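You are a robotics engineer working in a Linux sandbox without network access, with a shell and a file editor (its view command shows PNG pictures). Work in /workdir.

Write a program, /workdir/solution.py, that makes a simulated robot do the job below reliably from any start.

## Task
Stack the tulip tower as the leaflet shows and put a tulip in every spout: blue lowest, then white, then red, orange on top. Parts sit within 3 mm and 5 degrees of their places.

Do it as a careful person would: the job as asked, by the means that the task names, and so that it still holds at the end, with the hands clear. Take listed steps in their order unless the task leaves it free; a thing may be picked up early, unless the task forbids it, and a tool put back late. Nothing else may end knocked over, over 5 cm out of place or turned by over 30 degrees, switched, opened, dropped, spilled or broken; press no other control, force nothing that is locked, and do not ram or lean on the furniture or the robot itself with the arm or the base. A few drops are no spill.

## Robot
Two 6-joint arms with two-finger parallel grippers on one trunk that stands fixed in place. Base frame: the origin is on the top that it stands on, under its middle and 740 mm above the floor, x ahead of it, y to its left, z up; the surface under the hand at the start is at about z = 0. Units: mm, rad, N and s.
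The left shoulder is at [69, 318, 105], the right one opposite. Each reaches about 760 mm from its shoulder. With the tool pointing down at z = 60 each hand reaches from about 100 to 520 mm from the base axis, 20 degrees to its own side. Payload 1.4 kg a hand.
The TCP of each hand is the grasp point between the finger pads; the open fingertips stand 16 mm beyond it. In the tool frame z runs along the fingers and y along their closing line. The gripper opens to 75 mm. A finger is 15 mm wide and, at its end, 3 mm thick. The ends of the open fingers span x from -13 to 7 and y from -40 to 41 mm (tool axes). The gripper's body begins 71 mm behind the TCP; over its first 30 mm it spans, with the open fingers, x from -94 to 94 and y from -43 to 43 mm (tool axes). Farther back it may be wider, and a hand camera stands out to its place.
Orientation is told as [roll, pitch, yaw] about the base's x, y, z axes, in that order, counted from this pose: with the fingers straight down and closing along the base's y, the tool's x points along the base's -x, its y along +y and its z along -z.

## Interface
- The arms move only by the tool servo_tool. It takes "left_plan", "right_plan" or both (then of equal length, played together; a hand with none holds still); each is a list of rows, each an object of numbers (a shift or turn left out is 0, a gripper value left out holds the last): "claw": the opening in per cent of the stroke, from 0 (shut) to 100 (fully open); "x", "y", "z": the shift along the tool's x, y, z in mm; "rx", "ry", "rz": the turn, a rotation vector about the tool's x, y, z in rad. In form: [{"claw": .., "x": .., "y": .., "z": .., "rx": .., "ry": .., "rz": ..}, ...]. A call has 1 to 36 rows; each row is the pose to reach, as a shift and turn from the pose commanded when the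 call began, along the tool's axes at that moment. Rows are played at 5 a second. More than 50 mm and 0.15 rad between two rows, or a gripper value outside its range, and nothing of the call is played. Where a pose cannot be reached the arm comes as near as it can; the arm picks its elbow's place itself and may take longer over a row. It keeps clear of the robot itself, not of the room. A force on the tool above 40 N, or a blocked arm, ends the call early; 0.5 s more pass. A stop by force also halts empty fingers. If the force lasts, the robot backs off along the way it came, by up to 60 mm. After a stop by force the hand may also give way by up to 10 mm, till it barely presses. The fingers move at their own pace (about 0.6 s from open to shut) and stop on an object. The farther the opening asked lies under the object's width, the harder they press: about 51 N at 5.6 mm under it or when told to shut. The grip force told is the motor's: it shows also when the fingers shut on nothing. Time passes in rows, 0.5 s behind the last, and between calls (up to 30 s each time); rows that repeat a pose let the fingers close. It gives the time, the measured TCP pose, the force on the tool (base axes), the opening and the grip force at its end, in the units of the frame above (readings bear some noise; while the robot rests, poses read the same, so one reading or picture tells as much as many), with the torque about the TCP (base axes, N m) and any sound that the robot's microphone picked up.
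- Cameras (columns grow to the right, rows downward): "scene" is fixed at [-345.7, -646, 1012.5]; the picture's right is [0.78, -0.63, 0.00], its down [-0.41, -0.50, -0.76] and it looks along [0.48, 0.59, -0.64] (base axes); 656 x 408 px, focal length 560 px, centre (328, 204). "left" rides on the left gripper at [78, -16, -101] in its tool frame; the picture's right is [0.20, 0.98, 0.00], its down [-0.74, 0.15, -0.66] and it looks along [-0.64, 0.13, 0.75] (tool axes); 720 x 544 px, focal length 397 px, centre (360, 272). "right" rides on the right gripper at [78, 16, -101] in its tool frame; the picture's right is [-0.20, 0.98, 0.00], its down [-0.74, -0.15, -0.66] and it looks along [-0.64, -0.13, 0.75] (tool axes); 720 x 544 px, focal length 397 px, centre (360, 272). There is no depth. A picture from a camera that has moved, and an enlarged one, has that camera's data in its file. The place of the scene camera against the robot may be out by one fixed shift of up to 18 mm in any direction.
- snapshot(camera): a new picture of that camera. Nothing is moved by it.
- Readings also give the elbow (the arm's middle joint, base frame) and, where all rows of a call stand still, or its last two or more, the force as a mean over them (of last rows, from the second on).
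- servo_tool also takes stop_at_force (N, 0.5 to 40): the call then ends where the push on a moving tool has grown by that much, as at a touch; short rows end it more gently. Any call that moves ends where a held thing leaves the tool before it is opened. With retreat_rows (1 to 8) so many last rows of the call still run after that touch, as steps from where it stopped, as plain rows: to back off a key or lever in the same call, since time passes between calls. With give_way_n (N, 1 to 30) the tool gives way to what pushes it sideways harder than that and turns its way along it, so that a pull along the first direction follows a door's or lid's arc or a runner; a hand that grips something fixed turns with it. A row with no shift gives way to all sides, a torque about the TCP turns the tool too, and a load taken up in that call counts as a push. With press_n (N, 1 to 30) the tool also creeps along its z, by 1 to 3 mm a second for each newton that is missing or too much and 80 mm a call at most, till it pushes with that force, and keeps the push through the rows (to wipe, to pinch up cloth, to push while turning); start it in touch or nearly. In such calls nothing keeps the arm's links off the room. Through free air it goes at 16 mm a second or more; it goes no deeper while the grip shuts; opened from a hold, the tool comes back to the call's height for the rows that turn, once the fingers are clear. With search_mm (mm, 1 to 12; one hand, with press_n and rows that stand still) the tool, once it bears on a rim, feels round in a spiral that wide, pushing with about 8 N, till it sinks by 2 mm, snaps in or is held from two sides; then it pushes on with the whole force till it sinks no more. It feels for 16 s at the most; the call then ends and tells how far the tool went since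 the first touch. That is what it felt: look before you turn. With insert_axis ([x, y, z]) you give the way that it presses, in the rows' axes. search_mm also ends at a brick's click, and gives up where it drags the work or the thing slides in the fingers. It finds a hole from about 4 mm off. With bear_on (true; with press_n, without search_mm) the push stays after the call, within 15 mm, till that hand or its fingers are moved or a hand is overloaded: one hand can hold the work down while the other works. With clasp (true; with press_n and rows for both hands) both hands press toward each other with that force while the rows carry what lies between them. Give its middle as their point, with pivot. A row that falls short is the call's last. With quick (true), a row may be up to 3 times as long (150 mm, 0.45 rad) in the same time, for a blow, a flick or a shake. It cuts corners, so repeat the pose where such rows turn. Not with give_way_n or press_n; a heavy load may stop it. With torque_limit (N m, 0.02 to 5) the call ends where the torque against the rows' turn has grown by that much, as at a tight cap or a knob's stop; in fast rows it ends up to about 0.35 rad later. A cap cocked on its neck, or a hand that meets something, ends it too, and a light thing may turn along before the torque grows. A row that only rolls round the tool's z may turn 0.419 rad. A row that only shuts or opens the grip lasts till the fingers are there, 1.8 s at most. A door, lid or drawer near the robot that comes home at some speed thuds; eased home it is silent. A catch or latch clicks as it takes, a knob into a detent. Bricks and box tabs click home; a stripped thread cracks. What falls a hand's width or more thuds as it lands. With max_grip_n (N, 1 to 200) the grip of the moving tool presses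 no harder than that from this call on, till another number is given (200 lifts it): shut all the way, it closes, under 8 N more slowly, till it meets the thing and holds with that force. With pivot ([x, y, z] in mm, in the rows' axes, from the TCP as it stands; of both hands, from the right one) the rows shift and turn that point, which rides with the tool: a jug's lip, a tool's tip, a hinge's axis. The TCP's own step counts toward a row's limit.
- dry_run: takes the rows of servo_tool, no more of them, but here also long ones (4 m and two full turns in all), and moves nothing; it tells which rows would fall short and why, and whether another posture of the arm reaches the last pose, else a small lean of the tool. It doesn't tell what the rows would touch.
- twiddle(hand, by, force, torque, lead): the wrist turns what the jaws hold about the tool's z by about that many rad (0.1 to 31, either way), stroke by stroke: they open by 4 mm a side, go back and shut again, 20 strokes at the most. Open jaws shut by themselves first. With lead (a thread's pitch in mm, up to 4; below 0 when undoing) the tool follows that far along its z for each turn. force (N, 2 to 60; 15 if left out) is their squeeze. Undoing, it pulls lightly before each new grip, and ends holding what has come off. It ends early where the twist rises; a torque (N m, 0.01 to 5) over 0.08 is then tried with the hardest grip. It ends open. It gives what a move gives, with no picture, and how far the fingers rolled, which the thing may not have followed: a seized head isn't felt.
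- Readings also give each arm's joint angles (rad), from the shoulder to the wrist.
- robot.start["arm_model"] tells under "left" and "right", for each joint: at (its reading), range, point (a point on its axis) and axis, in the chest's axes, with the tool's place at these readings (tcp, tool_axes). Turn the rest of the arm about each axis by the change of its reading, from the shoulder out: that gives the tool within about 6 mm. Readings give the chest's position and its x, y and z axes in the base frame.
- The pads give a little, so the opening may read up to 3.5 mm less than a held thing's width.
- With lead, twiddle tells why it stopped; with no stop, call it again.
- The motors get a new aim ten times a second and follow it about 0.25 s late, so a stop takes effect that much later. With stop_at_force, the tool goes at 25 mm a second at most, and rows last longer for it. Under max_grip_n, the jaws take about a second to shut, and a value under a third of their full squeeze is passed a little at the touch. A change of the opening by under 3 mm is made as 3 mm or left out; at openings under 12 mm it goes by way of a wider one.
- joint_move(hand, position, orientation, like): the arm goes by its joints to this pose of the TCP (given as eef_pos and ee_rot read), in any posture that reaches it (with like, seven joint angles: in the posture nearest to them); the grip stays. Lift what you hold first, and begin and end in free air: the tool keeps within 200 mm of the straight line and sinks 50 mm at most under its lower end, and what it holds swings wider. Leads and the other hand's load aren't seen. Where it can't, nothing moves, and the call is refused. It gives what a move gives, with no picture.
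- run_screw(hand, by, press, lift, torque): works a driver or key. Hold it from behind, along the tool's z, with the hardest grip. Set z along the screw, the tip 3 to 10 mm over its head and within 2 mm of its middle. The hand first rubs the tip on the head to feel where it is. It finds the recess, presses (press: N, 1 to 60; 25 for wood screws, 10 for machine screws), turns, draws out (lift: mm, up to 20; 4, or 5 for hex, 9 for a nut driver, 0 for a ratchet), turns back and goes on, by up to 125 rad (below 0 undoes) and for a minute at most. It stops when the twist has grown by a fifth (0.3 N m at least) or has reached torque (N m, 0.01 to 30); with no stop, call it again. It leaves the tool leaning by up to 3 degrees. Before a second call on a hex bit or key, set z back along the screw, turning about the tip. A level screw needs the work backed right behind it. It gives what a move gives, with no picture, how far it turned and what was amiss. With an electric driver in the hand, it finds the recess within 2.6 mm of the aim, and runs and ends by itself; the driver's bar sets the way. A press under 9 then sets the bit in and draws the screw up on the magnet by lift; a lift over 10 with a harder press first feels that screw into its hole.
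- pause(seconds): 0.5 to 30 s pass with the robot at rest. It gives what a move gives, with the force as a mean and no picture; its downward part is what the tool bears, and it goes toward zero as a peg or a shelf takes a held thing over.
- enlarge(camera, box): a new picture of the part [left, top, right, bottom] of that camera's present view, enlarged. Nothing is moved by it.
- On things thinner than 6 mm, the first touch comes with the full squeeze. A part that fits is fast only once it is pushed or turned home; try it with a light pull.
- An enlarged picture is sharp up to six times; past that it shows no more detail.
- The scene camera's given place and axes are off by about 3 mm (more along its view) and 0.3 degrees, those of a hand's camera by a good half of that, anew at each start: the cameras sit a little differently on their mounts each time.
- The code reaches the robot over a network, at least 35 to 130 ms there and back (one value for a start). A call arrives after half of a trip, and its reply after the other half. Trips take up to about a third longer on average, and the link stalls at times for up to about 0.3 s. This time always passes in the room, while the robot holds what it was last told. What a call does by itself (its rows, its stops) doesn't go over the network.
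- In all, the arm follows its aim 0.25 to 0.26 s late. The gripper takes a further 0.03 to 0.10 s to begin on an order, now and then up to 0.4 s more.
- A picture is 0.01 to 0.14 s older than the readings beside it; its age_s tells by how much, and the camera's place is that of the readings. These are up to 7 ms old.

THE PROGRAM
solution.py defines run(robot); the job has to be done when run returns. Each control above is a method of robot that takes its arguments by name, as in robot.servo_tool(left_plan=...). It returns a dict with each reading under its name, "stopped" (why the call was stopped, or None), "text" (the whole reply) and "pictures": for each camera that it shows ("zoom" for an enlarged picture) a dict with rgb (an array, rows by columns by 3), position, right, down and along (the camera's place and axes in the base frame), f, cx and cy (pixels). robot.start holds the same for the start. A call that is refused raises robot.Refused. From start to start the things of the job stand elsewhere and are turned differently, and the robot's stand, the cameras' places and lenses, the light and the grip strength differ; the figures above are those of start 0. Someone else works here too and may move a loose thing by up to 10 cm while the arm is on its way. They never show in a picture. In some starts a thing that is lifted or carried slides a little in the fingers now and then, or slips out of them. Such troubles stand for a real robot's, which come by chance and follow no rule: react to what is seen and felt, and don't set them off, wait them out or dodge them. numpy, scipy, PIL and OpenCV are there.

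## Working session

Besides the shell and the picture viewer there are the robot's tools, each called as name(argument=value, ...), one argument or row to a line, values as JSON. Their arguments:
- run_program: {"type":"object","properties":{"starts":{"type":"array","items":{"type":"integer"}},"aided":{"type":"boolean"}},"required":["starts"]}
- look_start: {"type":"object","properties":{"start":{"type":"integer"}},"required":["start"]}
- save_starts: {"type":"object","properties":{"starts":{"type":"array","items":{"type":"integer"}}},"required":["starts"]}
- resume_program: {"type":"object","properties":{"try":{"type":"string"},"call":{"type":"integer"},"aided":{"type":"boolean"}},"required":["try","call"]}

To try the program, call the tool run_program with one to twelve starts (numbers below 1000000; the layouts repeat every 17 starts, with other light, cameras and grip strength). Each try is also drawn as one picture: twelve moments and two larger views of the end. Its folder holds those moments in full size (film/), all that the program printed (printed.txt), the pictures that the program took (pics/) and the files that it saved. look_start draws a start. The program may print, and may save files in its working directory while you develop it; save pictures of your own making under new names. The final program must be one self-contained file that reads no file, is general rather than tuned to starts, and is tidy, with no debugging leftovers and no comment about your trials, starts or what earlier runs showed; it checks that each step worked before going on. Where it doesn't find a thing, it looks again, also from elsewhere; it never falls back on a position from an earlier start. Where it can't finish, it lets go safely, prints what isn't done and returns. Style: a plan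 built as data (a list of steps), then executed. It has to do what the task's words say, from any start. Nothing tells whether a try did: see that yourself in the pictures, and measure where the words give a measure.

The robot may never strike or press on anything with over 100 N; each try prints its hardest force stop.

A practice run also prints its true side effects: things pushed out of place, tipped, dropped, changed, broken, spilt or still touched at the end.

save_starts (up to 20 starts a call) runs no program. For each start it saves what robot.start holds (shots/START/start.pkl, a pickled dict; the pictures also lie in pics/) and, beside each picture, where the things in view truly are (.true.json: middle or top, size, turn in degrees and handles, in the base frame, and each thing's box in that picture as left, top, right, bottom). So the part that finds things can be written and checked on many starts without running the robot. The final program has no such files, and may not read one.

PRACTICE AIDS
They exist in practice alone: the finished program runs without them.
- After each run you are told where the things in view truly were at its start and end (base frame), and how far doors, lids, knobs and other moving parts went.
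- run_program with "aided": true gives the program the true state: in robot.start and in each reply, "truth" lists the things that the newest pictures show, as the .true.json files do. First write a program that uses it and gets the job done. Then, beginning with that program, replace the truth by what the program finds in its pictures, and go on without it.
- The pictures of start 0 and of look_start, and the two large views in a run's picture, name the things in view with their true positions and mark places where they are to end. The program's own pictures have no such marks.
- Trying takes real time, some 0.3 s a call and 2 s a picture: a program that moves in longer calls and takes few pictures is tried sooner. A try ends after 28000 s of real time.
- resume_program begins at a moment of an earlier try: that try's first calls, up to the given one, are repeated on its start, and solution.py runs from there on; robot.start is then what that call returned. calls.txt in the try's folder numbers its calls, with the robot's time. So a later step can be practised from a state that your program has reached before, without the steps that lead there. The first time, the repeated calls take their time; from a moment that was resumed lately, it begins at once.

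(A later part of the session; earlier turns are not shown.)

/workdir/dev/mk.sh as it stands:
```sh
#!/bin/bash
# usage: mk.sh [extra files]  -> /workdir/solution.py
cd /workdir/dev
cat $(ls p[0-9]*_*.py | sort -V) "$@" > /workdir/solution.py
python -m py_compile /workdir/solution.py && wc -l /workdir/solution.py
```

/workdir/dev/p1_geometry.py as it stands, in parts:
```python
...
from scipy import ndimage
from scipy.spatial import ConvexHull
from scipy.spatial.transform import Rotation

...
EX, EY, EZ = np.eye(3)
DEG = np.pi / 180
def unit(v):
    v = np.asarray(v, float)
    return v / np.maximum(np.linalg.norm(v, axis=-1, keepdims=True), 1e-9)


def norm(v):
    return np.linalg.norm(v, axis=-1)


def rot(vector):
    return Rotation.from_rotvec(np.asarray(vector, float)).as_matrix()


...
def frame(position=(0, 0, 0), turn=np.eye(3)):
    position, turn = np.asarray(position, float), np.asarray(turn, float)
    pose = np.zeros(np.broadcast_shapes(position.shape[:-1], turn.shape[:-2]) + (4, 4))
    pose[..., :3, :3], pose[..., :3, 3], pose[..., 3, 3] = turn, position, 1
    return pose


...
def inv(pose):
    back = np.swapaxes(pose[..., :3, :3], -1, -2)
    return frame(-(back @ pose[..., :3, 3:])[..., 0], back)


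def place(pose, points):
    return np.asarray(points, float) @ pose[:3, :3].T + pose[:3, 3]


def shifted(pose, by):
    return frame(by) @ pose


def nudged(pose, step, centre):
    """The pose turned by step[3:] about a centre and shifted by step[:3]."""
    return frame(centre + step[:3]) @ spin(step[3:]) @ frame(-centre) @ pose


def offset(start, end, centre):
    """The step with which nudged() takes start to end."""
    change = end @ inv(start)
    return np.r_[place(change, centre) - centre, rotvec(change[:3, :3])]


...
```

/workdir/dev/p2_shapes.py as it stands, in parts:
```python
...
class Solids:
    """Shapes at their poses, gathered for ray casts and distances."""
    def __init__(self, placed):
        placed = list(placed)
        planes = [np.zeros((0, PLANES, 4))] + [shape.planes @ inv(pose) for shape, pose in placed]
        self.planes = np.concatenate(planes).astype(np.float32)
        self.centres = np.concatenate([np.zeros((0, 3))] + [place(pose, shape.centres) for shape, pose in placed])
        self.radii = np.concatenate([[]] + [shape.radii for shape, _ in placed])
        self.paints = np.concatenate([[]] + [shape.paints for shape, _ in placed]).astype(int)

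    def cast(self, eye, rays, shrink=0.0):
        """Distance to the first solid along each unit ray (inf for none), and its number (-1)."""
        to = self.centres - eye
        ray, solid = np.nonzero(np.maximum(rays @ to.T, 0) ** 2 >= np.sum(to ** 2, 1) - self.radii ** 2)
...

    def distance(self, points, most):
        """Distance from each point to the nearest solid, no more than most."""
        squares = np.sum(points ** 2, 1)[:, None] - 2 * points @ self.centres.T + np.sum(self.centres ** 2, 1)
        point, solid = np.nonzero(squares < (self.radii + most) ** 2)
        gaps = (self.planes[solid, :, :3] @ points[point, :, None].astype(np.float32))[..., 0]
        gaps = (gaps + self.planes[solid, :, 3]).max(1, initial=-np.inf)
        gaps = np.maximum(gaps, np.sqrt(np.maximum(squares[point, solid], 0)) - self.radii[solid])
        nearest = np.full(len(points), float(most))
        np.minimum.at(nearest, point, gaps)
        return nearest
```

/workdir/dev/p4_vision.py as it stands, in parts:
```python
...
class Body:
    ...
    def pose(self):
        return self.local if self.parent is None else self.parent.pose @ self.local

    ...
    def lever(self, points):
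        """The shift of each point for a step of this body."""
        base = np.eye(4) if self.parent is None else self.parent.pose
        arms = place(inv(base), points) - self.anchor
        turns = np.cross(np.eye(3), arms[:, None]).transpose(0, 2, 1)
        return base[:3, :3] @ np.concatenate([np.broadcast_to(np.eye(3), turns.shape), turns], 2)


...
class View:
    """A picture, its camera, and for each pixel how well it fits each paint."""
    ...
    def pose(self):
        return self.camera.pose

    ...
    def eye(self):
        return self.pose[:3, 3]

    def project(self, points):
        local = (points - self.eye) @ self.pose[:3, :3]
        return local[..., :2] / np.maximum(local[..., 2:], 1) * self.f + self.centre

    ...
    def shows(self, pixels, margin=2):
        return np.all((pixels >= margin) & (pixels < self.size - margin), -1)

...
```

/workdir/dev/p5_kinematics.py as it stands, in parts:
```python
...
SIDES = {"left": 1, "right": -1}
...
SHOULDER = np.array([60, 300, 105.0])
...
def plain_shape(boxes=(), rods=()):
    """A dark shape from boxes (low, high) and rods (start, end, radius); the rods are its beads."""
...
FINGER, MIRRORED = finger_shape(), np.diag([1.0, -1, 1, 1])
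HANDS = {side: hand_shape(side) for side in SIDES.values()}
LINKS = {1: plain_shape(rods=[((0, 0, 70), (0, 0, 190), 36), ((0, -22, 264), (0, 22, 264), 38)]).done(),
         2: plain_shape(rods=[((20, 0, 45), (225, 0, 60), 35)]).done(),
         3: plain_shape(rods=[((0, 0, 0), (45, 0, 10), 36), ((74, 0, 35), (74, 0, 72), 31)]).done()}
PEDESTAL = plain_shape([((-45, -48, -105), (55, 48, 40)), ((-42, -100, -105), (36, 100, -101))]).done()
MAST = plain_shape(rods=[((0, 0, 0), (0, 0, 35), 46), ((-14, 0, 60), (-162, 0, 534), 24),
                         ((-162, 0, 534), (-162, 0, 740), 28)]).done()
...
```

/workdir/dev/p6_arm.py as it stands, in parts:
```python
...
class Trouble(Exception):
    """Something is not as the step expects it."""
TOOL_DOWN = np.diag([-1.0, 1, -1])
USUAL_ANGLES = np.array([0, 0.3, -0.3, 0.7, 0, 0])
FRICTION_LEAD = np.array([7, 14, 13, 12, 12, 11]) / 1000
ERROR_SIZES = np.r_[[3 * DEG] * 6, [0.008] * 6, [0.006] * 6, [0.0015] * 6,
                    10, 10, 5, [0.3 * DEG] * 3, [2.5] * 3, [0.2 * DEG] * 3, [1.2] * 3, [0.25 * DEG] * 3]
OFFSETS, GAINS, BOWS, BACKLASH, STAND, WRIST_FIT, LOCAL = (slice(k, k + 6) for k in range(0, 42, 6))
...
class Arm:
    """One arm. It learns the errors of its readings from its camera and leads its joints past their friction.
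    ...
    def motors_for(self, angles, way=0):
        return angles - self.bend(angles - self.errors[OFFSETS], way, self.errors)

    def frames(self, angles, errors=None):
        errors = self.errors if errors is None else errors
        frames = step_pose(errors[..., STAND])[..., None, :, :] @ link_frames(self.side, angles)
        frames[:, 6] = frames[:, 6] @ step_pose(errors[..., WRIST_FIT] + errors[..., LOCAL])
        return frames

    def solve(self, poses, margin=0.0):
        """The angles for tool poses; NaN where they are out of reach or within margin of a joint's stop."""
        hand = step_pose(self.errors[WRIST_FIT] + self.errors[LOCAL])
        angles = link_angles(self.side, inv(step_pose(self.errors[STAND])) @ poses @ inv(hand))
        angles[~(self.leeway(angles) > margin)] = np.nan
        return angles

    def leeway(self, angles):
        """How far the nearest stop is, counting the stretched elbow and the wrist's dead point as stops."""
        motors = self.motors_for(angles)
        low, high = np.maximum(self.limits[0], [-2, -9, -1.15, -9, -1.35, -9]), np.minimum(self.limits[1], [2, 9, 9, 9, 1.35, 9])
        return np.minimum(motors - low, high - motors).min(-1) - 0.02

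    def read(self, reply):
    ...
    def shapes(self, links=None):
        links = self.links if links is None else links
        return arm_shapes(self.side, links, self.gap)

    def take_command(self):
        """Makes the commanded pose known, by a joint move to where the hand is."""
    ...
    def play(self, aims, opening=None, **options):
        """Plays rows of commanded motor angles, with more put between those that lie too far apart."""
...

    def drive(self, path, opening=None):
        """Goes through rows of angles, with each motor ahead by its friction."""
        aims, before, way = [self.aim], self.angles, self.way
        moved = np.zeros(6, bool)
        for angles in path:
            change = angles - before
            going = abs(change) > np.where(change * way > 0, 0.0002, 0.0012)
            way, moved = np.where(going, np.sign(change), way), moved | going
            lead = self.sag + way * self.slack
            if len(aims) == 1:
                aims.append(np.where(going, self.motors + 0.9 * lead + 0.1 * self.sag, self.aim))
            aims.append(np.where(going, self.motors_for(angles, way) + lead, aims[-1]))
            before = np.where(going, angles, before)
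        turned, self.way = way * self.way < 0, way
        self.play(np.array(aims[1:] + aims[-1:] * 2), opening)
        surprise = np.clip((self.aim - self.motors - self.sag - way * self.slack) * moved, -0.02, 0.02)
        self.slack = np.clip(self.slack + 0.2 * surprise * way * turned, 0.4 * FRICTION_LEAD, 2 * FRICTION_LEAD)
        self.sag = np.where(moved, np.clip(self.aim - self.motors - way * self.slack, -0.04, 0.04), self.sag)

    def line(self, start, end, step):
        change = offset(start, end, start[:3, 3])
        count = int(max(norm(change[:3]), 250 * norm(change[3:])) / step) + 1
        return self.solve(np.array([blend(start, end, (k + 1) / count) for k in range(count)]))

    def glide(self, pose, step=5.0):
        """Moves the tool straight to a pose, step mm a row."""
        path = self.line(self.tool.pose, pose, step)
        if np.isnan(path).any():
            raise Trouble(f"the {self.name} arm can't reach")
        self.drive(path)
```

```bash
cd /workdir/dev; python - <<'E'
import pickle,numpy as np
np.set_printoptions(precision=1,suppress=True,linewidth=220,formatter={'float':lambda x:'%4.0f'%x})
L=pickle.load(open('../runs/013_start0/log.pkl','rb'))
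print('pose-vs-joint',np.std([l[2]-l[3] for l in L],0)*1e4,np.mean([l[2]-l[3] for l in L],0)*1e4)
for j in range(6):
    E=[l for l in L if l[0]==('ramp',j)];z=[l for l in L if l[0]==('zero',j)][0]
    print(j,'pos ',np.array([(l[2]-z[2])[j] for l in E])*1e3);print('  lead',np.array([(l[1]-l[2])[j] for l in E])*1e3,'others',(E[-1][2]-z[2])*1e3)
for n in (1,2,4,8,16):
    print(n,*[(l[1]-l[2])*1e3 for l in L if l[0]==('speed',n)][:4]);print(' ',*[(l[1]-l[2])*1e3 for l in L if l[0]==('speed',n)][4:])
for j in range(5):
    print('pulse',j,np.array([(l[2]-p[2])[j] for p,l in zip(L,L[1:]) if l[0][:2]==('pulse',j)])*1e3)
for l in L:
    if l[0][0]=='dither': print(l[0],(l[1]-l[2])*1e3)
E
```

```text
pose-vs-joint [   8    9   11   10   11    9] [  -1    1    1   -2    0    1]
0 pos  [   2    2    4    4    4    6    6    9    9   11   13   13   18   20   21   21   25   25   28   30   32   32   32   35   35   37   41   41   41   42]
  lead [   2    4    4    5    6    6    8    6    8    7    6    8    5    4    4    6    3    5    4    3    3    4    6    4    5    5    3    4    6    6] others [  42    0   -2    0    0    0]
1 pos  [   0    0    0    0    2    2    4    4    4    4    4   16   16   16   16   18   20   20   23   23   23   23   27   27   28   32   32   37   37   42]
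  lead [   6    7    9   10   10   11   11   12   14   15   16    6    8    9   11   10   10   11   10   11   13   14   12   13   13   11   12    9   10    7] others [   4   42    2   -2   -2    2]
2 pos  [   0    0    0    3    3    3    9    9   10   12   12   12   17   17   17   19   23   23   23   24   24   30   30   31   35   35   37   38   38   45]
  lead [   5    7    8    7    9   10    6    7    8    7    9   10    7    8   10    9    7    8   10   10   12    7    9    9    7    8    8    8   10    4] others [   5    0   45    0    0    0]
3 pos  [   0    0    0    2    2    2    2    5    5    5    5    5   16   16   16   16   16   16   21   21   21   21   28   28   28   33   35   35   35   40]
  lead [   6    7    8    8   10   11   12   11   12   14   15   17    8    9   10   12   14   15   11   13   14   16   10   12   14   10    9   11   12    9] others [   5   -1    4   40    0    0]
4 pos  [   2    2    2    2    2    2    2    2    4    4    4    7    7    7    7    9    9   12   12   21   21   21   25   25   25   25   28   28   28   32]
  lead [   3    5    6    8    9   11   12   14   13   15   16   15   16   18   19   19   20   19   20   13   14   16   13   15   16   18   16   18   19   17] others [  -3    0    2    2   32    0]
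5 pos  [   0    0    0    0    0    3    3    3    3    7    7    9    9    9   19   19   19   23   23   24   24   24   30   30   33   33   37   37   37   38]
  lead [   6    7    8   10   12   10   12   13   14   12   14   13   14   16    8    9   11    8   10   10   12   13    9   10    8   10    8    9   11   11] others [   0   -2    2    0    2   38]
1 [ -14   -5  -20   -7    5  -11] [ -12   -2    7  -20   -8  -10] [  -2    9  -20    7   14   12] [ -12   -8   14  -25   -6  -11]
  [   3   14  -27   14   14   10] [ -10   -2    2  -17   -6   -8] [   3   12  -21   10   16    7] [  -6  -13   16  -24  -15   -8]
2 [   3    9  -18    8   16   10] [  -8  -13   12  -20  -15   -6] [   0   10  -18    7   12    9] [ -15   -9    9  -20   -4  -10]
  [   3   10  -23   10   12    5] [ -12   -8   12  -24   -8   -8] [   7   12  -18    7   12   10] [ -10  -11   16  -27  -11   -6]
4 [   3   16  -25   12   16   10] [  -6  -11   11  -24  -13  -11] [   3   12  -23   10   14   12] [ -12  -11   11  -22   -6  -10]
  [   1    9  -16    5   16    9] [ -10   -8    5  -15   -8  -10] [   1   10  -18    8   16    7] [ -12   -9    9  -18   -6  -10]
8 [   1   10  -21   10   17    9] [ -12  -13   14  -24   -9  -11] [   5   12  -21   10   14   10] [  -8  -11   11  -20  -13   -8]
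  [   1   12  -20   10   16    7] [  -6  -11    9  -18  -16   -8] [   3   10  -21   12   16   14] [ -10  -11    9  -20  -13   -8]
16 [   1    9  -20   10   19    5] [  -8  -13   12  -22   -9   -8] [   5    7  -16    7   16   10] [ -10  -13   11  -18  -13  -10]
  [   5   14  -25   14   16   10] [  -8  -15   12  -22   -8  -10] [   3   10  -21    8   16    9] [  -8  -15   12  -22  -11  -10]
pulse 0 [   2    2    1    0    0    2    4    1    2    0    0    2    7    0    5    0]
pulse 1 [   0    0    0    0    0    0    0    0    3   -3    5   -4    6   -9   10  -14]
pulse 2 [   0    0    0    0    5    0    7    0    5    0    0    2    9    0   14    0]
pulse 3 [   0    0    0    0    0    0    0    0    0    0    3    0    6    0    5   -2]
pulse 4 [   0   -2    0    0    0    0    2   -2    0    0    0    0    4   -6    4   -4]
('dither', 20) [  -2   -3  -12   -7    2    5]
('dither', 20) [   0   -2   -7   -8    1    2]
('dither', 20) [  -1   -4   -6   -5   -2    3]
('dither', 20) [   2   -1    1    0   -3    4]
('dither', 20) [   1   -5   -6  -11   -1    2]
('dither', 20) [  -2   -1   -4   -1    3    2]
('dither', 10) [  -0   -1    1   -0   -2    4]
('dither', 10) [   3   -3   -5   -9    4    6]
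('dither', 10) [   2   -1   -4  -11   -4   -0]
('dither', 10) [  -2   -2   -3    3   -4   -0]
('dither', 10) [  -0   -4   -1   -6    5    1]
('dither', 10) [   1   -1   -8  -14    1    3]
```

```bash
cd /workdir/dev; python - <<'E'
import pickle,numpy as np
np.set_printoptions(precision=1,suppress=True,linewidth=250,formatter={'float':lambda x:'%5.1f'%x})
L=pickle.load(open('../runs/013_start0/log.pkl','rb'))
for j in range(6):
    E=[l for l in L if l[0]==('ramp',j)];z=[l for l in L if l[0]==('zero',j)][0]
    print(j,'pos ',np.array([(l[3]-z[3])[j] for l in E])*1e3);print('   jnt',np.array([(l[2]-z[3])[j] for l in E])*1e3)
E=[l for l in L if l[0]==('ramp',5)]
for l in E[:14]: print(l[4]['right_eef_pos'],l[4]['right_ee_rot'],l[4]['right_joint angles'],l[4]['right_wrist_force'],l[4]['time_s'])
for j in range(5):
    print('pulse',j,np.array([(l[3]-p[3])[j] for p,l in zip(L,L[1:]) if l[0][:2]==('pulse',j)])*1e3)
E
```

```text
0 pos  [  2.9   2.9   4.0   4.5   4.9   6.2   6.3   8.7   9.6  11.1  12.2  13.5  18.4  19.9  20.4  21.8  25.5  26.6  28.1  31.0  31.2  30.7  30.7  35.8  35.8  36.9  38.9  40.8  41.2  41.9]
   jnt [  1.7   1.7   3.7   3.7   3.7   5.7   5.7   8.7   8.7  10.7  12.7  12.7  17.7  19.7  20.7  20.7  24.7  24.7  27.7  29.7  31.7  31.7  31.7  34.7  34.7  36.7  40.7  40.7  40.7  41.7]
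1 pos  [ -0.3  -0.3  -0.3  -0.3   0.8   0.9   0.7   0.6   0.6   2.1   2.4  13.9  14.1  13.9  13.9  16.5  19.2  19.2  21.5  21.5  20.7  20.7  25.0  24.9  26.3  29.8  29.7  36.5  36.4  42.0]
   jnt [ -1.3  -1.3  -1.3  -1.3   0.7   0.7   2.7   2.7   2.7   2.7   2.7  14.7  14.7  14.7  14.7  16.7  18.7  18.7  21.7  21.7  21.7  21.7  25.7  25.7  26.7  30.7  30.7  35.7  35.7  40.7]
2 pos  [ -0.0   0.8   0.1   2.4   2.9   3.7   6.6   7.1   9.8  10.3  10.6  11.1  17.9  18.4  17.1  17.7  22.0  22.8  23.3  23.7  24.2  29.5  29.4  29.4  33.0  33.3  35.2  36.5  37.3  45.9]
   jnt [ -0.4  -0.4  -0.4   2.6   2.6   2.6   8.6   8.6   9.6  11.6  11.6  11.6  16.6  16.6  16.6  18.6  22.6  22.6  22.6  23.6  23.6  29.6  29.6  30.6  34.6  34.6  36.6  37.6  37.6  44.6]
3 pos  [ -2.3  -0.4  -0.7  -0.7  -1.1  -1.0  -1.0   2.8   2.9   2.9   2.9   3.0  12.9  12.9  13.0  13.0  13.0  13.1  19.8  19.5  19.5  19.5  23.3  23.3  22.9  31.0  33.2  33.2  33.2  37.7]
   jnt [ -2.6  -2.6  -2.6  -0.6  -0.6  -0.6  -0.6   2.4   2.4   2.4   2.4   2.4  13.4  13.4  13.4  13.4  13.4  13.4  18.4  18.4  18.4  18.4  25.4  25.4  25.4  30.4  32.4  32.4  32.4  37.4]
4 pos  [ -0.2  -0.2  -0.0   1.4   1.4   1.0   1.0   1.2   2.5   2.5   2.5   5.3   5.3   5.3   5.5   9.4   9.8  11.2  11.7  19.5  22.0  22.0  26.0  25.9  25.9  25.9  25.8  25.8  28.5  31.3]
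   jnt [  1.8   1.8   1.8   1.8   1.8   1.8   1.8   1.8   3.8   3.8   3.8   6.8   6.8   6.8   6.8   8.8   8.8  11.8  11.8  20.8  20.8  20.8  24.8  24.8  24.8  24.8  27.8  27.8  27.8  31.8]
5 pos  [ -1.4  -1.4  -1.3  -1.3   0.8   2.8   2.8   2.3   2.3   6.5   6.5   7.4   7.4   7.4  18.1  19.2  19.2  22.9  22.9  24.5  24.5  24.5  30.3  30.3  31.9  31.9  35.2  35.6  35.2  38.7]
   jnt [ -0.2  -0.2  -0.2  -0.2  -0.2   2.8   2.8   2.8   2.8   6.8   6.8   8.8   8.8   8.8  18.8  18.8  18.8  22.8  22.8  23.8  23.8  23.8  29.8  29.8  32.8  32.8  36.8  36.8  36.8  37.8]
[353.0, -272.4, 221.9] [0.057, -0.559, 0.056] [0.063, -0.202, 0.0, 1.67, 1.117, 1.518, 0.007] [1.5, -0.2, 0.5] 158.0
[353.0, -272.4, 221.9] [0.057, -0.559, 0.056] [0.063, -0.202, 0.0, 1.67, 1.117, 1.518, 0.007] [0.5, 0.8, 0.8] 158.9
[352.9, -272.4, 221.9] [0.057, -0.559, 0.056] [0.063, -0.202, 0.0, 1.67, 1.117, 1.518, 0.007] [0.6, 0.3, -0.2] 159.9
[352.9, -272.4, 221.8] [0.057, -0.559, 0.056] [0.063, -0.202, 0.0, 1.67, 1.117, 1.518, 0.007] [0.5, 1.0, 0.6] 160.8
[352.8, -271.8, 221.9] [0.057, -0.559, 0.056] [0.066, -0.202, 0.0, 1.67, 1.117, 1.518, 0.007] [0.2, -0.5, 0.5] 161.8
[352.8, -271.8, 221.9] [0.057, -0.559, 0.054] [0.066, -0.202, 0.0, 1.67, 1.117, 1.518, 0.01] [1.2, 0.2, 0.7] 162.8
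[352.8, -271.8, 221.9] [0.057, -0.559, 0.054] [0.066, -0.202, 0.0, 1.67, 1.117, 1.518, 0.01] [0.3, 0.3, 0.4] 163.7
[352.8, -271.8, 221.9] [0.058, -0.557, 0.054] [0.066, -0.202, 0.0, 1.67, 1.117, 1.518, 0.01] [0.3, 0.4, 0.4] 164.7
[352.8, -271.8, 221.8] [0.058, -0.557, 0.054] [0.066, -0.202, 0.0, 1.67, 1.117, 1.518, 0.01] [1.0, 0.7, 0.6] 165.6
[352.7, -271.3, 221.8] [0.059, -0.557, 0.051] [0.066, -0.202, 0.0, 1.67, 1.117, 1.518, 0.014] [0.7, 0.3, 0.8] 166.6
[352.7, -271.3, 221.8] [0.059, -0.557, 0.051] [0.066, -0.202, 0.0, 1.67, 1.117, 1.518, 0.014] [1.0, -0.7, 0.4] 167.5
[352.7, -271.3, 221.8] [0.061, -0.557, 0.049] [0.066, -0.202, 0.0, 1.67, 1.117, 1.518, 0.016] [1.7, 0.6, -0.2] 168.5
[352.6, -271.3, 221.7] [0.061, -0.557, 0.049] [0.066, -0.202, 0.0, 1.67, 1.117, 1.518, 0.016] [0.3, 0.6, -0.1] 169.4
[352.6, -271.3, 221.7] [0.061, -0.557, 0.049] [0.066, -0.202, 0.0, 1.67, 1.117, 1.518, 0.016] [0.9, 0.5, 0.5] 170.4
pulse 0 [  0.0   1.3   2.4   0.1   0.4   2.6   3.9   0.2   2.0   0.3   0.4   2.1   5.6  -0.4   6.3  -0.9]
pulse 1 [  1.6  -0.8   0.0  -0.5   0.6  -0.2   0.4  -0.2   2.9  -3.6   6.2  -3.0   6.0 -11.6  13.2 -14.8]
pulse 2 [ -1.4   0.5   1.3   0.8   4.3   1.2   4.5   0.8   6.2   0.0   0.8   0.0  10.1  -1.2  14.0  -0.0]
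pulse 3 [ -0.0   0.0   0.2  -0.4   0.0  -0.3  -0.4   2.4  -0.4  -0.0   0.6  -0.0   4.9   0.1   6.5  -1.0]
pulse 4 [ -0.3  -1.9   1.0   0.0  -0.0  -1.0   1.9  -0.7  -0.3  -3.4   3.1  -2.6   6.6  -5.3   2.5  -3.0]
```

```bash
cd /workdir/dev; python - <<'E'
s=open('p6_arm.py').read()
a=s.index('    def drive(');b=s.index('    def line(')
s=s[:a]+'''    def drive(self, path, opening=None, extra=0.0, free=True):
        """Goes through rows of angles with each moving motor ahead by its friction, and ends without that lead."""
        path = np.where(abs(path - self.angles).max(0) > 0.0015, path, self.angles)
        motors, ways, reached, way = [], [], self.angles, np.zeros(6)
        for angles in path:
            going = abs(angles - reached) > 0.001
            way, reached = np.where(going, np.sign(angles - reached), way), np.where(going, angles, reached)
            self.way = np.where(going, way, self.way)
            motors.append(self.motors_for(reached, self.way))
            ways.append(way)
        aims = [self.motors + 0.6 * ways[0] * self.slack] + list(motors + np.array(ways) * (self.slack + extra))
        far = abs(motors[-1] - self.motors).max() > 0.15
        self.play(np.array(aims + aims[-1:] * 2 + motors[-1:]) + self.sag, opening)
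        if free:
            short = np.clip(motors[-1] - self.motors, -0.015, 0.015) * abs(way) + way * extra
            self.sag = self.sag + (0.35 if far else 0.15) * short
            self.slack = np.clip(self.slack + 0.1 * short * way, 0.4 * FRICTION_LEAD, 2 * FRICTION_LEAD)

    def settle(self, pose, point, axis, tolerance):
        """Trims the tool toward a pose with the few joints that help most, as the joints move by jerks.

        What counts is the error at a point, most of all across an axis.
        """
        weights = np.zeros((6, 6))
        weights[:3] = (np.eye(3) - 0.5 * np.outer(axis, axis)) @ self.tool.lever(point[None])[0]
        weights[3:, 3:] = 40 * np.eye(3)
        owed = np.zeros(6)
        for _ in range(8):
            error = weights @ offset(self.tool.pose, pose, self.tool.anchor)
            if norm(error) < tolerance:
                break
            effects = weights @ self.effects[:, OFFSETS] * JOINT_SETS[:, None]
            changes = np.linalg.pinv(effects) @ error
            left = norm(error - (effects @ changes[..., None])[..., 0]) ** 2
            costs = left + np.sum((JERK * effects) ** 2, (1, 2)) + np.sum((15 * changes) ** 2, 1)
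            change, before = changes[costs.argmin()], self.angles
            self.drive((before + change)[None], extra=np.maximum(owed * np.sign(change), 0))
            owed = np.where(abs(self.angles - before) < 0.5 * abs(change), owed + 0.002 * np.sign(change), 0)
        return norm(weights @ offset(self.tool.pose, pose, self.tool.anchor))

'''+s[b:]
s=s.replace("ERROR_SIZES = np.r_","JERK = 0.002\nJOINT_SETS = np.array(list(itertools.product((0, 1), repeat=6)))[1:]\nERROR_SIZES = np.r_",1)
s=s.replace("FRICTION_LEAD = np.array([7, 14, 13, 12, 12, 11]) / 1000","FRICTION_LEAD = np.array([6, 13, 14, 14, 12, 10]) / 1000")
open('p6_arm.py','w').write(s)
E
cat > x1.py <<'E'


def run(robot):
    import pickle
    np.set_printoptions(precision=1,suppress=True,linewidth=200)
    rng=np.random.default_rng(0);log=[]
    for name in SIDES:
        a=Arm(robot,name);a.take_command()
        old=a.drive;n=[0]
        def dr(path,**k):
            b=a.angles;old(path,**k);n[0]+=1;log.append((name,path[-1]-b,a.angles-b,a.sag,a.slack,k))
        a.drive=dr
        T=a.tool.pose;out=unit((T[:3,3]-SHOULDER*[1,a.side,1])*[1,1,0])
        up=nudged(T,np.r_[0,0,70,np.cross(out,EZ)*.25],T[:3,3]);a.glide(up,10)
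        up=nudged(T,np.r_[-30*out+150*EZ,np.cross(out,EZ)*.7],T[:3,3]);a.glide(up,20)
        for k in range(8):
            while True:
                q=np.array([rng.uniform(-.7,.7),*rng.uniform([-.2,-.8,0,-.6,-1],[.6,.4,1.4,.6,1])]);G=a.frames(q)[0,6]
                if a.leeway(q)>.25 and 260<G[2,3]<340 and G[0,3]<450 and G[2,2]<-.4 and abs(G[1,3])>120: break
            a.drive(a.angles+(q-a.angles)*(1-np.linspace(1,0,16)[1:,None]**2))
            txt=''
            for m,d in enumerate([np.zeros(3),np.r_[0,0,-15],unit(rng.normal(size=3))*2.5,np.r_[0,0,-4]]):
                G=shifted(G,d)
                if m: a.glide(G,3)
                e=offset(a.tool.pose,G,G[:3,3]);n[0]=0
                r=a.settle(G,G[:3,3]-40*EZ,EZ,.9)
                txt+=f' | {norm(e[:2]):.1f} {e[2]:4.1f} -> {r:.1f} in {n[0]}'
            before=a.tool.pose;a.read(robot.pause(seconds=3))
            print(name,txt,'creep',round(norm(before[:3,3]-a.tool.pose[:3,3]),1))
        print(a.slack*1e3,a.sag*1e3)
        a.drive(np.linspace(a.angles,a.solve(up)[0],14)[1:])
    pickle.dump(log,open('log.pkl','wb'))
E
./mk.sh x1.py
```

```text
904 /workdir/solution.py
```

run_program(
  starts=[1],
)

```text
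start 1: the program ran to its end; ended at 422 s after 195 calls; force stops 0; side effects: none; picture: runs/014_start1/film.png
truly, at the start (base frame, mm): large tower tier middle [121.0, -124.0, 29.0], turned -125.0 degrees; medium tower tier middle [445.0, 128.0, 29.0], turned -6.0 degrees; small tower tier middle [199.0, 64.0, 29.0], turned -160.0 degrees; tower spire middle [474.0, -99.0, 35.0], turned 150.0 degrees; blue wooden tulip middle [325.0, 295.0, 66.0], turned -61.0 degrees; blue wooden tulip middle [264.0, -393.0, 66.0], turned -118.0 degrees; blue wooden tulip middle [428.0, 300.0, 66.0], turned -61.0 degrees; blue wooden tulip middle [202.0, -413.0, 66.0], turned -118.0 degrees; white wooden tulip middle [387.0, 278.0, 66.0], turned -61.0 degrees; white wooden tulip middle [182.0, -351.0, 66.0], turned -118.0 degrees; white wooden tulip middle [445.0, 363.0, 66.0], turned -61.0 degrees; white wooden tulip middle [283.0, -455.0, 66.0], turned -118.0 degrees; red wooden tulip middle [405.0, 340.0, 66.0], turned -61.0 degrees; red wooden tulip middle [157.0, -389.0, 66.0], turned -118.0 degrees; red wooden tulip middle [468.0, 323.0, 66.0], turned -61.0 degrees; red wooden tulip middle [223.0, -372.0, 66.0], turned -118.0 degrees
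truly, at the end (base frame, mm): large tower tier middle [121.0, -124.0, 29.0], turned -125.0 degrees; medium tower tier middle [445.0, 128.0, 29.0], turned -6.0 degrees; small tower tier middle [199.0, 64.0, 29.0], turned -160.0 degrees; tower spire middle [474.0, -99.0, 35.0], turned 150.0 degrees; blue wooden tulip middle [325.0, 295.0, 66.0], turned -61.0 degrees; blue wooden tulip middle [264.0, -393.0, 66.0], turned -118.0 degrees; blue wooden tulip middle [428.0, 300.0, 66.0], turned -61.0 degrees; blue wooden tulip middle [202.0, -413.0, 66.0], turned -118.0 degrees; white wooden tulip middle [387.0, 278.0, 66.0], turned -61.0 degrees; white wooden tulip middle [182.0, -351.0, 66.0], turned -118.0 degrees; white wooden tulip middle [445.0, 363.0, 66.0], turned -61.0 degrees; white wooden tulip middle [283.0, -455.0, 66.0], turned -118.0 degrees; red wooden tulip middle [405.0, 340.0, 66.0], turned -61.0 degrees; red wooden tulip middle [157.0, -389.0, 66.0], turned -118.0 degrees; red wooden tulip middle [468.0, 323.0, 66.0], turned -61.0 degrees; red wooden tulip middle [223.0, -372.0, 66.0], turned -118.0 degrees
left  | 0.6  0.4 -> 0.7 in 0 | 0.9  2.2 -> 0.2 in 3 | 1.0  1.0 -> 0.8 in 2 | 2.0  2.1 -> 0.9 in 4 creep 0.2
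left  | 0.8 -1.3 -> 1.1 in 8 | 1.1  3.2 -> 0.2 in 1 | 0.2 -0.2 -> 0.2 in 0 | 0.8  2.1 -> 0.5 in 3 creep 0.0
left  | 0.2  1.5 -> 0.8 in 0 | 1.0  0.5 -> 0.5 in 1 | 0.5  1.8 -> 0.7 in 2 | 0.7  1.0 -> 0.6 in 1 creep 0.1
left  | 1.1 -2.1 -> 0.5 in 4 | 0.6 -0.9 -> 0.7 in 0 | 0.6  1.9 -> 0.4 in 1 | 0.3  0.5 -> 0.4 in 0 creep 0.2
left  | 0.4 -0.9 -> 0.6 in 0 | 0.3  0.9 -> 0.8 in 0 | 0.9  0.6 -> 0.7 in 1 | 0.3  1.2 -> 0.7 in 0 creep 0.1
left  | 1.5 -1.8 -> 0.8 in 1 | 1.8  3.6 -> 0.7 in 5 | 0.5  1.1 -> 0.7 in 0 | 0.3 -0.3 -> 0.5 in 0 creep 0.2
left  | 1.7 -2.2 -> 0.7 in 7 | 0.7 -1.8 -> 0.8 in 1 | 0.3 -0.3 -> 0.3 in 0 | 0.7 -0.2 -> 0.7 in 0 creep 0.1
left  | 1.4  1.9 -> 0.7 in 3 | 0.3 -0.5 -> 0.5 in 0 | 0.9 -0.4 -> 0.8 in 1 | 0.4 -1.3 -> 0.7 in 0 creep 0.2
[ 7.6 14.1 16.7 18.4  8.8 11.6] [-2.1 -5.2  2.7 -2.4  2.  -1.7]
right  | 1.5  1.3 -> 0.5 in 3 | 2.5  5.3 -> 0.4 in 5 | 0.6 -1.4 -> 0.8 in 5 | 1.0  1.9 -> 0.9 in 3 creep 0.1
right  | 0.6 -0.3 -> 0.7 in 0 | 0.9 -2.3 -> 0.5 in 4 | 0.2 -1.1 -> 0.6 in 0 | 0.9  0.1 -> 0.9 in 0 creep 0.1
right  | 1.4  0.6 -> 0.6 in 3 | 1.2  1.8 -> 0.4 in 2 | 1.7  0.1 -> 0.5 in 1 | 0.8  0.9 -> 0.9 in 0 creep 0.0
right  | 1.0 -2.1 -> 0.8 in 1 | 0.4 -0.6 -> 0.6 in 0 | 1.8  1.4 -> 0.6 in 2 | 1.0  0.2 -> 0.5 in 1 creep 0.0
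right  | 0.7  0.8 -> 0.7 in 0 | 1.7 -1.3 -> 0.9 in 3 | 1.0  1.3 -> 0.3 in 2 | 1.1  0.6 -> 0.4 in 3 creep 0.1
right  | 0.5 -3.3 -> 0.8 in 3 | 0.5 -1.5 -> 0.4 in 1 | 1.0 -2.2 -> 0.7 in 3 | 0.9  0.2 -> 0.6 in 4 creep 0.2
right  | 0.7 -0.6 -> 0.5 in 2 | 0.9 -1.7 -> 0.9 in 4 | 0.3  0.8 -> 0.6 in 0 | 0.5 -0.2 -> 0.5 in 0 creep 0.1
right  | 1.0  0.2 -> 0.7 in 1 | 0.7 -0.8 -> 0.9 in 0 | 0.4  1.1 -> 0.7 in 0 | 0.1 -0.3 -> 0.2 in 0 creep 0.2
[ 8.3 12.4 14.1 16.6 11.9 10.5] [ 0.4 -3.8  1.7 -2.4  0.9  0.8]
```

```bash
cd /workdir/dev; cat > p7_paths.py <<'E'


# ---------------------------------------------------------------- clearance and paths

LEVERS = np.array([380, 400, 330, 240, 190, 110.0])
WORK_AREA = np.array([(-260, -700, 0), (740, 800, 900)])
FIXTURES = [(MAST, np.eye(4))] + [(PEDESTAL, frame(SHOULDER * [1, side, 1])) for side in SIDES.values()]
ROOM = 28.0


def travel(a, b):
    """About how far the hand's parts go between two sets of angles."""
    return norm((a - b) * LEVERS)


class Space:
    """The clearance of one arm, with its fingers at an opening and perhaps a load, from obstacles."""

    def __init__(self, arm, obstacles, opening, load=None):
        self.arm, self.solids = arm, Solids(obstacles)
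        jaw = frame(EY * opening / 2)
        carried = [(HANDS[arm.side], np.eye(4), 2), (FINGER, jaw, 0), (FINGER, MIRRORED @ jaw, 0)]
        carried += [(*load, 0)] if load else []
        self.beads = {link: LINKS[link].beads + (0, 0, 0, 4) for link in (2, 3)}
        self.beads[6] = np.concatenate([np.c_[place(pose, shape.beads[:, :3]), shape.beads[:, 3] + spare]
                                        for shape, pose, spare in carried])
        self.radii = np.concatenate([beads[:, 3] for beads in self.beads.values()])

    def clearance(self, angles, most=60.0):
        frames = self.arm.frames(angles)

        def put(link, beads):
            return beads[:, :3] @ frames[:, link, :3, :3].transpose(0, 2, 1) + frames[:, link, None, :3, 3]

        points = np.concatenate([put(link, beads) for link, beads in self.beads.items()], 1)
        gaps = self.solids.distance(points.reshape(-1, 3), np.tile(self.radii + most, len(points)))
        gaps = np.minimum(gaps.reshape(len(points), -1), np.minimum(points - WORK_AREA[0], WORK_AREA[1] - points).min(2))
        upper, hand = put(1, LINKS[1].beads), points[:, -len(self.beads[6]):]
        own = norm(hand[:, :, None] - upper[:, None]) - self.beads[6][:, 3:] - LINKS[1].beads[:, 3]
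        return np.minimum((gaps - self.radii).min(1), own.min((1, 2)))

    def route(self, start, goal, rng):
        """Corners of a clear path. It asks for less room near ends that are themselves tight."""
        ends = np.array([start, goal])
        given = self.clearance(ends)
        given = np.minimum(0.7 * given, given - 1.5)

        def roomy(rows, room):
            needed = np.minimum(room, np.min(given + 0.15 * travel(rows[:, None], ends), 1))
            return self.clearance(rows, room + 1) >= needed

        for room, count in ((ROOM, 0), (ROOM, 50), (0.7 * ROOM, 120), (0.4 * ROOM, 250)):
            nodes = start + (goal - start) * rng.choice([0, 0, 0.3, 0.5, 0.7, 1, 1], (count, 1))
            nodes += (rng.normal(size=(count, 6)) + (0, -1, 0, 0, 0, 0)) * rng.uniform(15, 130, (count, 1)) / LEVERS
            nodes = nodes[self.arm.leeway(nodes) > 0.03]
            nodes = np.r_[ends, nodes[roomy(nodes, room)] if len(nodes) else nodes]
            costs, checked = travel(nodes[:, None], nodes) + 60, set()
            for _ in range(1 + count):
                before = csgraph.dijkstra(costs, indices=1, return_predecessors=True)[1]
                if before[0] < 0:
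                    break
                corners = [0]
                while corners[-1] != 1:
                    corners.append(before[corners[-1]])
                for a, b in zip(corners, corners[1:]):
                    if (a, b) not in checked:
                        if not roomy(np.linspace(nodes[a], nodes[b], int(costs[a, b] / 22) + 2), room).all():
                            costs[a, b] = costs[b, a] = 0
                            break
                        checked.add((a, b))
                else:
                    return nodes[corners]
        raise Trouble(f"no clear way for the {self.arm.name} arm")

    def pace(self, corners):
        """Rows along the corners: slow near them and near obstacles."""
        rows = []
        for start, end in zip(corners, corners[1:]):
            length = travel(start, end)
            marks = np.linspace(0, length, int(length / 25) + 2)
            gaps = self.clearance(np.linspace(start, end, len(marks)))
            done = 0.0
            while done < length:
                ease = 8 + 0.7 * min(done, length - done)
                done = min(length, done + np.clip(min(ease, 1.2 * np.interp(done + 10, marks, gaps)), 8, 45))
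                rows.append(start + (end - start) * done / length)
        return np.array(rows or corners[-1:])


def sight_poses(arm, target):
    """Angles at which the hand's camera sees a target, beside the fingers."""
    mount = arm.camera.local
    gaze = mount[:3, :3] @ rot(EX * 17 * DEG)[:, 2]
    across = unit(np.cross(EY, gaze))
    own = frame(mount[:3, 3], np.c_[across, np.cross(gaze, across), gaze])
    bearing = np.arctan2(*(target - SHOULDER * [1, arm.side, 1])[1::-1])
    grid = np.array(list(itertools.product(np.arange(-75, 76, 15) * DEG + bearing, np.arange(20, 101, 16) * DEG,
                                           (-50 * DEG, 0, 50 * DEG), (240, 310, 400, 520, 660))))
    turns = rot(grid[:, :1] * EZ) @ rot(-grid[:, 1:2] * EY) @ TOOL_DOWN @ rot(grid[:, 2:3] * EZ)
    angles = arm.solve(frame(target - grid[:, 3:] * turns[:, :, 2], turns) @ inv(own), 0.08)
    return angles[~np.isnan(angles[:, 0])]


def rest_poses(arm):
    """Angles with the arm folded and the hand high."""
    postures = [(-0.75, 0.15, 1.1), (-0.45, -0.15, 1.15), (-0.9, -0.15, 1.3), (-0.2, -0.55, 1.3)]
    return np.array([(arm.side * swing, *posture, 0, 0) for swing in np.linspace(-0.5, 1.7, 12) for posture in postures])
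E
sed -i 's/^from scipy.spatial import ConvexHull/from scipy.sparse import csgraph\nfrom scipy.spatial import ConvexHull/' p1_geometry.py
python - <<'E'
s=open('p2_shapes.py').read()
a=s.index('    def distance(self, points, most):')
s=s[:a]+'''    def distance(self, points, most):
        """Distance from each point to the nearest solid, no more than that point's most."""
        nearest = np.array(most, float)
        point, group = np.nonzero(cdist(points, self.middles) < self.reaches + nearest[:, None])
        counts = np.diff(self.firsts)[group]
        point = np.repeat(point, counts)
        solid = np.arange(len(point)) + np.repeat(self.firsts[group] + counts - np.cumsum(counts), counts)
        rough = norm(points[point] - self.centres[solid]) - self.radii[solid]
        point, solid, rough = (column[rough < nearest[point]] for column in (point, solid, rough))
        planes = self.planes[solid]
        gaps = (planes[..., :3] @ points[point, :, None].astype(np.float32))[..., 0] + planes[..., 3]
        np.minimum.at(nearest, point, np.maximum(gaps.max(1, initial=-np.inf), rough))
        return nearest
'''
s=s.replace('''        self.paints = np.concatenate([[]] + [shape.paints for shape, _ in placed]).astype(int)
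''','''        self.paints = np.concatenate([[]] + [shape.paints for shape, _ in placed]).astype(int)
        self.middles = np.reshape([place(pose, shape.middle) for shape, pose in placed], (-1, 3))
        self.reaches = np.array([shape.reach for shape, _ in placed])
        self.firsts = np.cumsum([0] + [len(shape.radii) for shape, _ in placed])
''')
open('p2_shapes.py','w').write(s)
s=open('p1_geometry.py').read()
s=s.replace("from scipy.spatial.transform","from scipy.spatial.distance import cdist\nfrom scipy.spatial.transform")
open('p1_geometry.py','w').write(s)
E
cat > t1.py <<'E'
from dv import *
class R: pass
r=R();r.start=pickle.load(open('../shots/0/start.pkl','rb'))
arms={n:Arm(r,n) for n in SIDES}
FOG=[(plain_shape([((110,-700,0),(740,800,135)),((510,-700,0),(740,800,290))]).done(),np.eye(4))]
a=arms['left'];sp=Space(a,FOG+FIXTURES+arms['right'].shapes(),75)
Q=rest_poses(a);t=time.time();c=sp.clearance(Q);print(time.time()-t);print(c.reshape(12,4).T,a.leeway(Q[:4]),a.frames(Q[12:16])[:,6,:3,3])
t=time.time();S=sight_poses(a,np.array([290,150,30.]));print(len(S),time.time()-t);t=time.time();c=sp.clearance(S);print((c>25).sum(),time.time()-t)
rng=np.random.default_rng(0);G=S[c>25]
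for k in range(6):
    t=time.time();p=sp.route(G[rng.integers(len(G))],Q[rng.integers(len(Q))] if k%2 else G[rng.integers(len(G))],rng);print(len(p),len(sp.pace(p)),time.time()-t)
E
export OMP_NUM_THREADS=1 OPENBLAS_NUM_THREADS=1; python t1.py
```

```text
0.006897687911987305
[[60.   60.   60.   60.   60.   60.   60.   60.   60.   60.   60.   60.  ]
 [60.   60.   60.   60.   60.   60.   60.   60.   60.   60.   60.   60.  ]
 [60.   60.   60.   60.   60.   60.   60.   60.   53.87 59.52 60.   60.  ]
 [60.   60.   60.   60.   60.   60.   60.   60.   60.   60.   60.   60.  ]] [0.42 0.37 0.22 0.22] [[257.17 319.78 332.2 ]
 [314.09 325.49 367.46]
 [164.48 310.48 409.39]
 [346.34 328.73 411.53]]
112 0.001650094985961914
5 0.018018484115600586
2 5 0.003709077835083008
2 13 0.005629539489746094
2 6 0.003101825714111328
2 8 0.0035758018493652344
3 15 0.019058704376220703
2 14 0.005654096603393555
```

```bash
cd /workdir/dev; export OMP_NUM_THREADS=1 OPENBLAS_NUM_THREADS=1; python - <<'E'
import pickle,numpy as np
L,M=pickle.load(open('../runs/010_start0/log.pkl','rb'))
for l in L[:3]+L[-3:]:
    p=l[4];print(l[0],{k:(v if k!='rgb' else v.shape) for k,v in p.items() if k!='true'})
E
ls ../runs/010_start0/pics | head; cat ../runs/010_start0/pics/*zoom.json | head -c 900; du -sh ../runs; df -h /workdir
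```

```text
side {'position': array([-345.7, -646. , 1012.5]), 'right': array([ 0.7766, -0.63  ,  0.    ]), 'down': array([-0.4058, -0.5002, -0.7649]), 'along': array([ 0.4819,  0.5941, -0.6441]), 'f': 1104.1, 'cx': 9.8, 'cy': 102.5, 'age_s': 0.07, 'rgb': (408, 656, 3)}
own {'position': array([ 231.6, -398.3,  348.3]), 'right': array([ 0.8186,  0.325 , -0.4737]), 'down': array([0.087 , 0.7449, 0.6614]), 'along': array([ 0.5679, -0.5826,  0.5815]), 'f': 397.0, 'cx': 360.0, 'cy': 272.0, 'age_s': 0.022, 'rgb': (544, 720, 3)}
all {'position': array([-345.7, -646. , 1012.5]), 'right': array([ 0.7766, -0.63  ,  0.    ]), 'down': array([-0.4058, -0.5002, -0.7649]), 'along': array([ 0.4819,  0.5941, -0.6441]), 'f': 560.5, 'cx': 328.0, 'cy': 204.0, 'age_s': 0.057, 'rgb': (408, 656, 3)}
tulip {'position': array([274.6, -55.5, 266.8]), 'right': array([-0.9199,  0.3387,  0.1981]), 'down': array([ 0.0481, -0.4039,  0.9136]), 'along': array([0.3894, 0.8498, 0.3552]), 'f': 968.6, 'cx': 358.8, 'cy': 634.3, 'age_s': 0.055, 'rgb': (544, 720, 3)}
tulip {'position': array([426.9, -69.4, 200.9]), 'right': array([-0.9702, -0.1651,  0.1772]), 'down': array([ 0.2372, -0.4998,  0.8331]), 'along': array([-0.0489,  0.8503,  0.5241]), 'f': 972.9, 'cx': 331.8, 'cy': 610.2, 'age_s': 0.041, 'rgb': (544, 720, 3)}
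tulipown {'position': array([263.7, 260. , 322.1]), 'right': array([ 0.1679,  0.9804, -0.1034]), 'down': array([0.2164, 0.0656, 0.9741]), 'along': array([ 0.9617, -0.1859, -0.2011]), 'f': 397.0, 'cx': 360.0, 'cy': 272.0, 'age_s': 0.034, 'rgb': (544, 720, 3)}
000_left.json
000_left.png
000_right.json
000_right.png
000_scene.json
000_scene.png
010_zoom.json
010_zoom.png
011_right.json
011_right.png
{"position": [-345.7, -646.0, 1012.5], "right": [0.7766, -0.63, 0.0], "down": [-0.4058, -0.5002, -0.7649], "along": [0.4819, 0.5941, -0.6441], "f": 1104.1, "cx": 9.8, "cy": 102.5, "age_s": 0.07}{"position": [271.4, -57.2, 291.1], "right": [-0.9144, 0.3457, 0.2108], "down": [0.064, -0.3907, 0.9183], "along": [0.3999, 0.8531, 0.3352], "f": 972.9, "cx": 350.2, "cy": 583.2, "age_s": 0.055}{"position": [426.0, -69.0, 230.3], "right": [-0.9685, -0.163, 0.1881], "down": [0.2452, -0.4958, 0.8331], "along": [-0.0426, 0.853, 0.5202], "f": 975.7, "cx": 326.8, "cy": 600.1, "age_s": 0.041}{"position": [269.9, -57.4, 291.8], "right": [-0.9134, 0.3469, 0.2131], "down": [0.0651, -0.3922, 0.9176], "along": [0.4019, 0.852, 0.3357], "f": 979.0, "cx": 350.1, "cy": 590.1, "age_s": 0.052}{"position": [425.6, -69.3, 229.9], "right": [-0.9681, -0.1649, 0.1889], "down": [0.2469, -0.4954, 0.8329], "along": [-0.04704M	../runs
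Filesystem      Size  Used Avail Use% Mounted on
/dev/vda        252G  2.2G   79G   3% /
```

```bash
cd /workdir/dev; cat > x3.py <<'E'


def run(robot):
    import pickle
    rng=np.random.default_rng(0);log=[]
    FOG=[(plain_shape([((110,-700,0),(740,800,135)),((510,-700,0),(740,800,290))]).done(),np.eye(4))]
    arms={n:Arm(robot,n) for n in SIDES}
    sv=View(robot.start['pictures']['scene'])
    spots=np.array([(x,y,40.) for x in range(90,580,35) for y in range(-520,660,35)])
    def other(a): return [b for b in arms.values() if b is not a][0]
    def go(a,q):
        sp=Space(a,FOG+FIXTURES+other(a).shapes(),75);a.drive(sp.pace(sp.route(a.angles,q,rng)))
    for a in arms.values():
        a.take_command();T=a.tool.pose;out=unit((T[:3,3]-SHOULDER*[1,a.side,1])*[1,1,0])
        a.glide(nudged(T,np.r_[0,0,70,np.cross(out,EZ)*.25],T[:3,3]),12)
        a.glide(nudged(T,np.r_[-40*out+170*EZ,np.cross(out,EZ)*.75],T[:3,3]),25)
    best={}
    for a in arms.values():
        Q=rest_poses(a);rays=unit(spots-sv.eye)
        hid=[np.isfinite(Solids(a.shapes(f)).cast(sv.eye,rays)[0]).sum() for f in a.frames(Q)]
        best[a]=Q[np.argmin(hid)];go(a,best[a])
    def bl(): return [(a.side,a.links.copy(),a.gap) for a in arms.values()]
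    log.append(('scene',robot.snapshot(camera='scene')['pictures']['scene'],bl()))
    px=sv.project(spots);sc=sv.f/norm(spots-sv.eye);todo=sv.shows(px)
    while todo.sum()>3:
        half=sv.size/2*np.minimum(sc[:,None]/1.1,1);mid=np.clip(px,half,sv.size-1-half)
        lo,hi=mid-half,mid+half;pad=(45*sc)[None,:,None]
        inside=((px[None]>np.where(lo<2,-99,lo)[:,None]+pad)&(px[None]<np.where(hi>sv.size-3,9999,hi)[:,None]-pad)).all(2)&todo
        k=(inside@(1+(norm(px-px[todo].mean(0))/60)**2)).argmax();todo&=~inside[k]
        log.append(('tile',robot.enlarge(camera='scene',box=[int(v) for v in (*lo[k],*hi[k])])['pictures']['zoom'],bl()))
    for a in arms.values():
        for tg in ([330,130,30],[330,100+330*a.side,40],[200,130-50*a.side,30]):
            tg=np.array(tg,float);S=sight_poses(a,tg);sp=Space(a,FOG+FIXTURES+other(a).shapes(),75)
            if len(S): S=S[sp.clearance(S)>20]
            if not len(S): print('none',tg);continue
            eye=(a.frames(S)[:,6]@a.camera.local)[:,:3,3];k=(norm(eye-tg)+600*(1+unit(tg-eye)[:,2])).argmin()
            go(a,S[k]);log.append((a.name,robot.snapshot(camera=a.name)['pictures'][a.name],bl(),a.motors,a.way))
        go(a,best[a])
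    print(len(log))
    pickle.dump((robot.start,log),open('log.pkl','wb'))
E
./mk.sh x3.py
```

```text
1027 /workdir/solution.py
```

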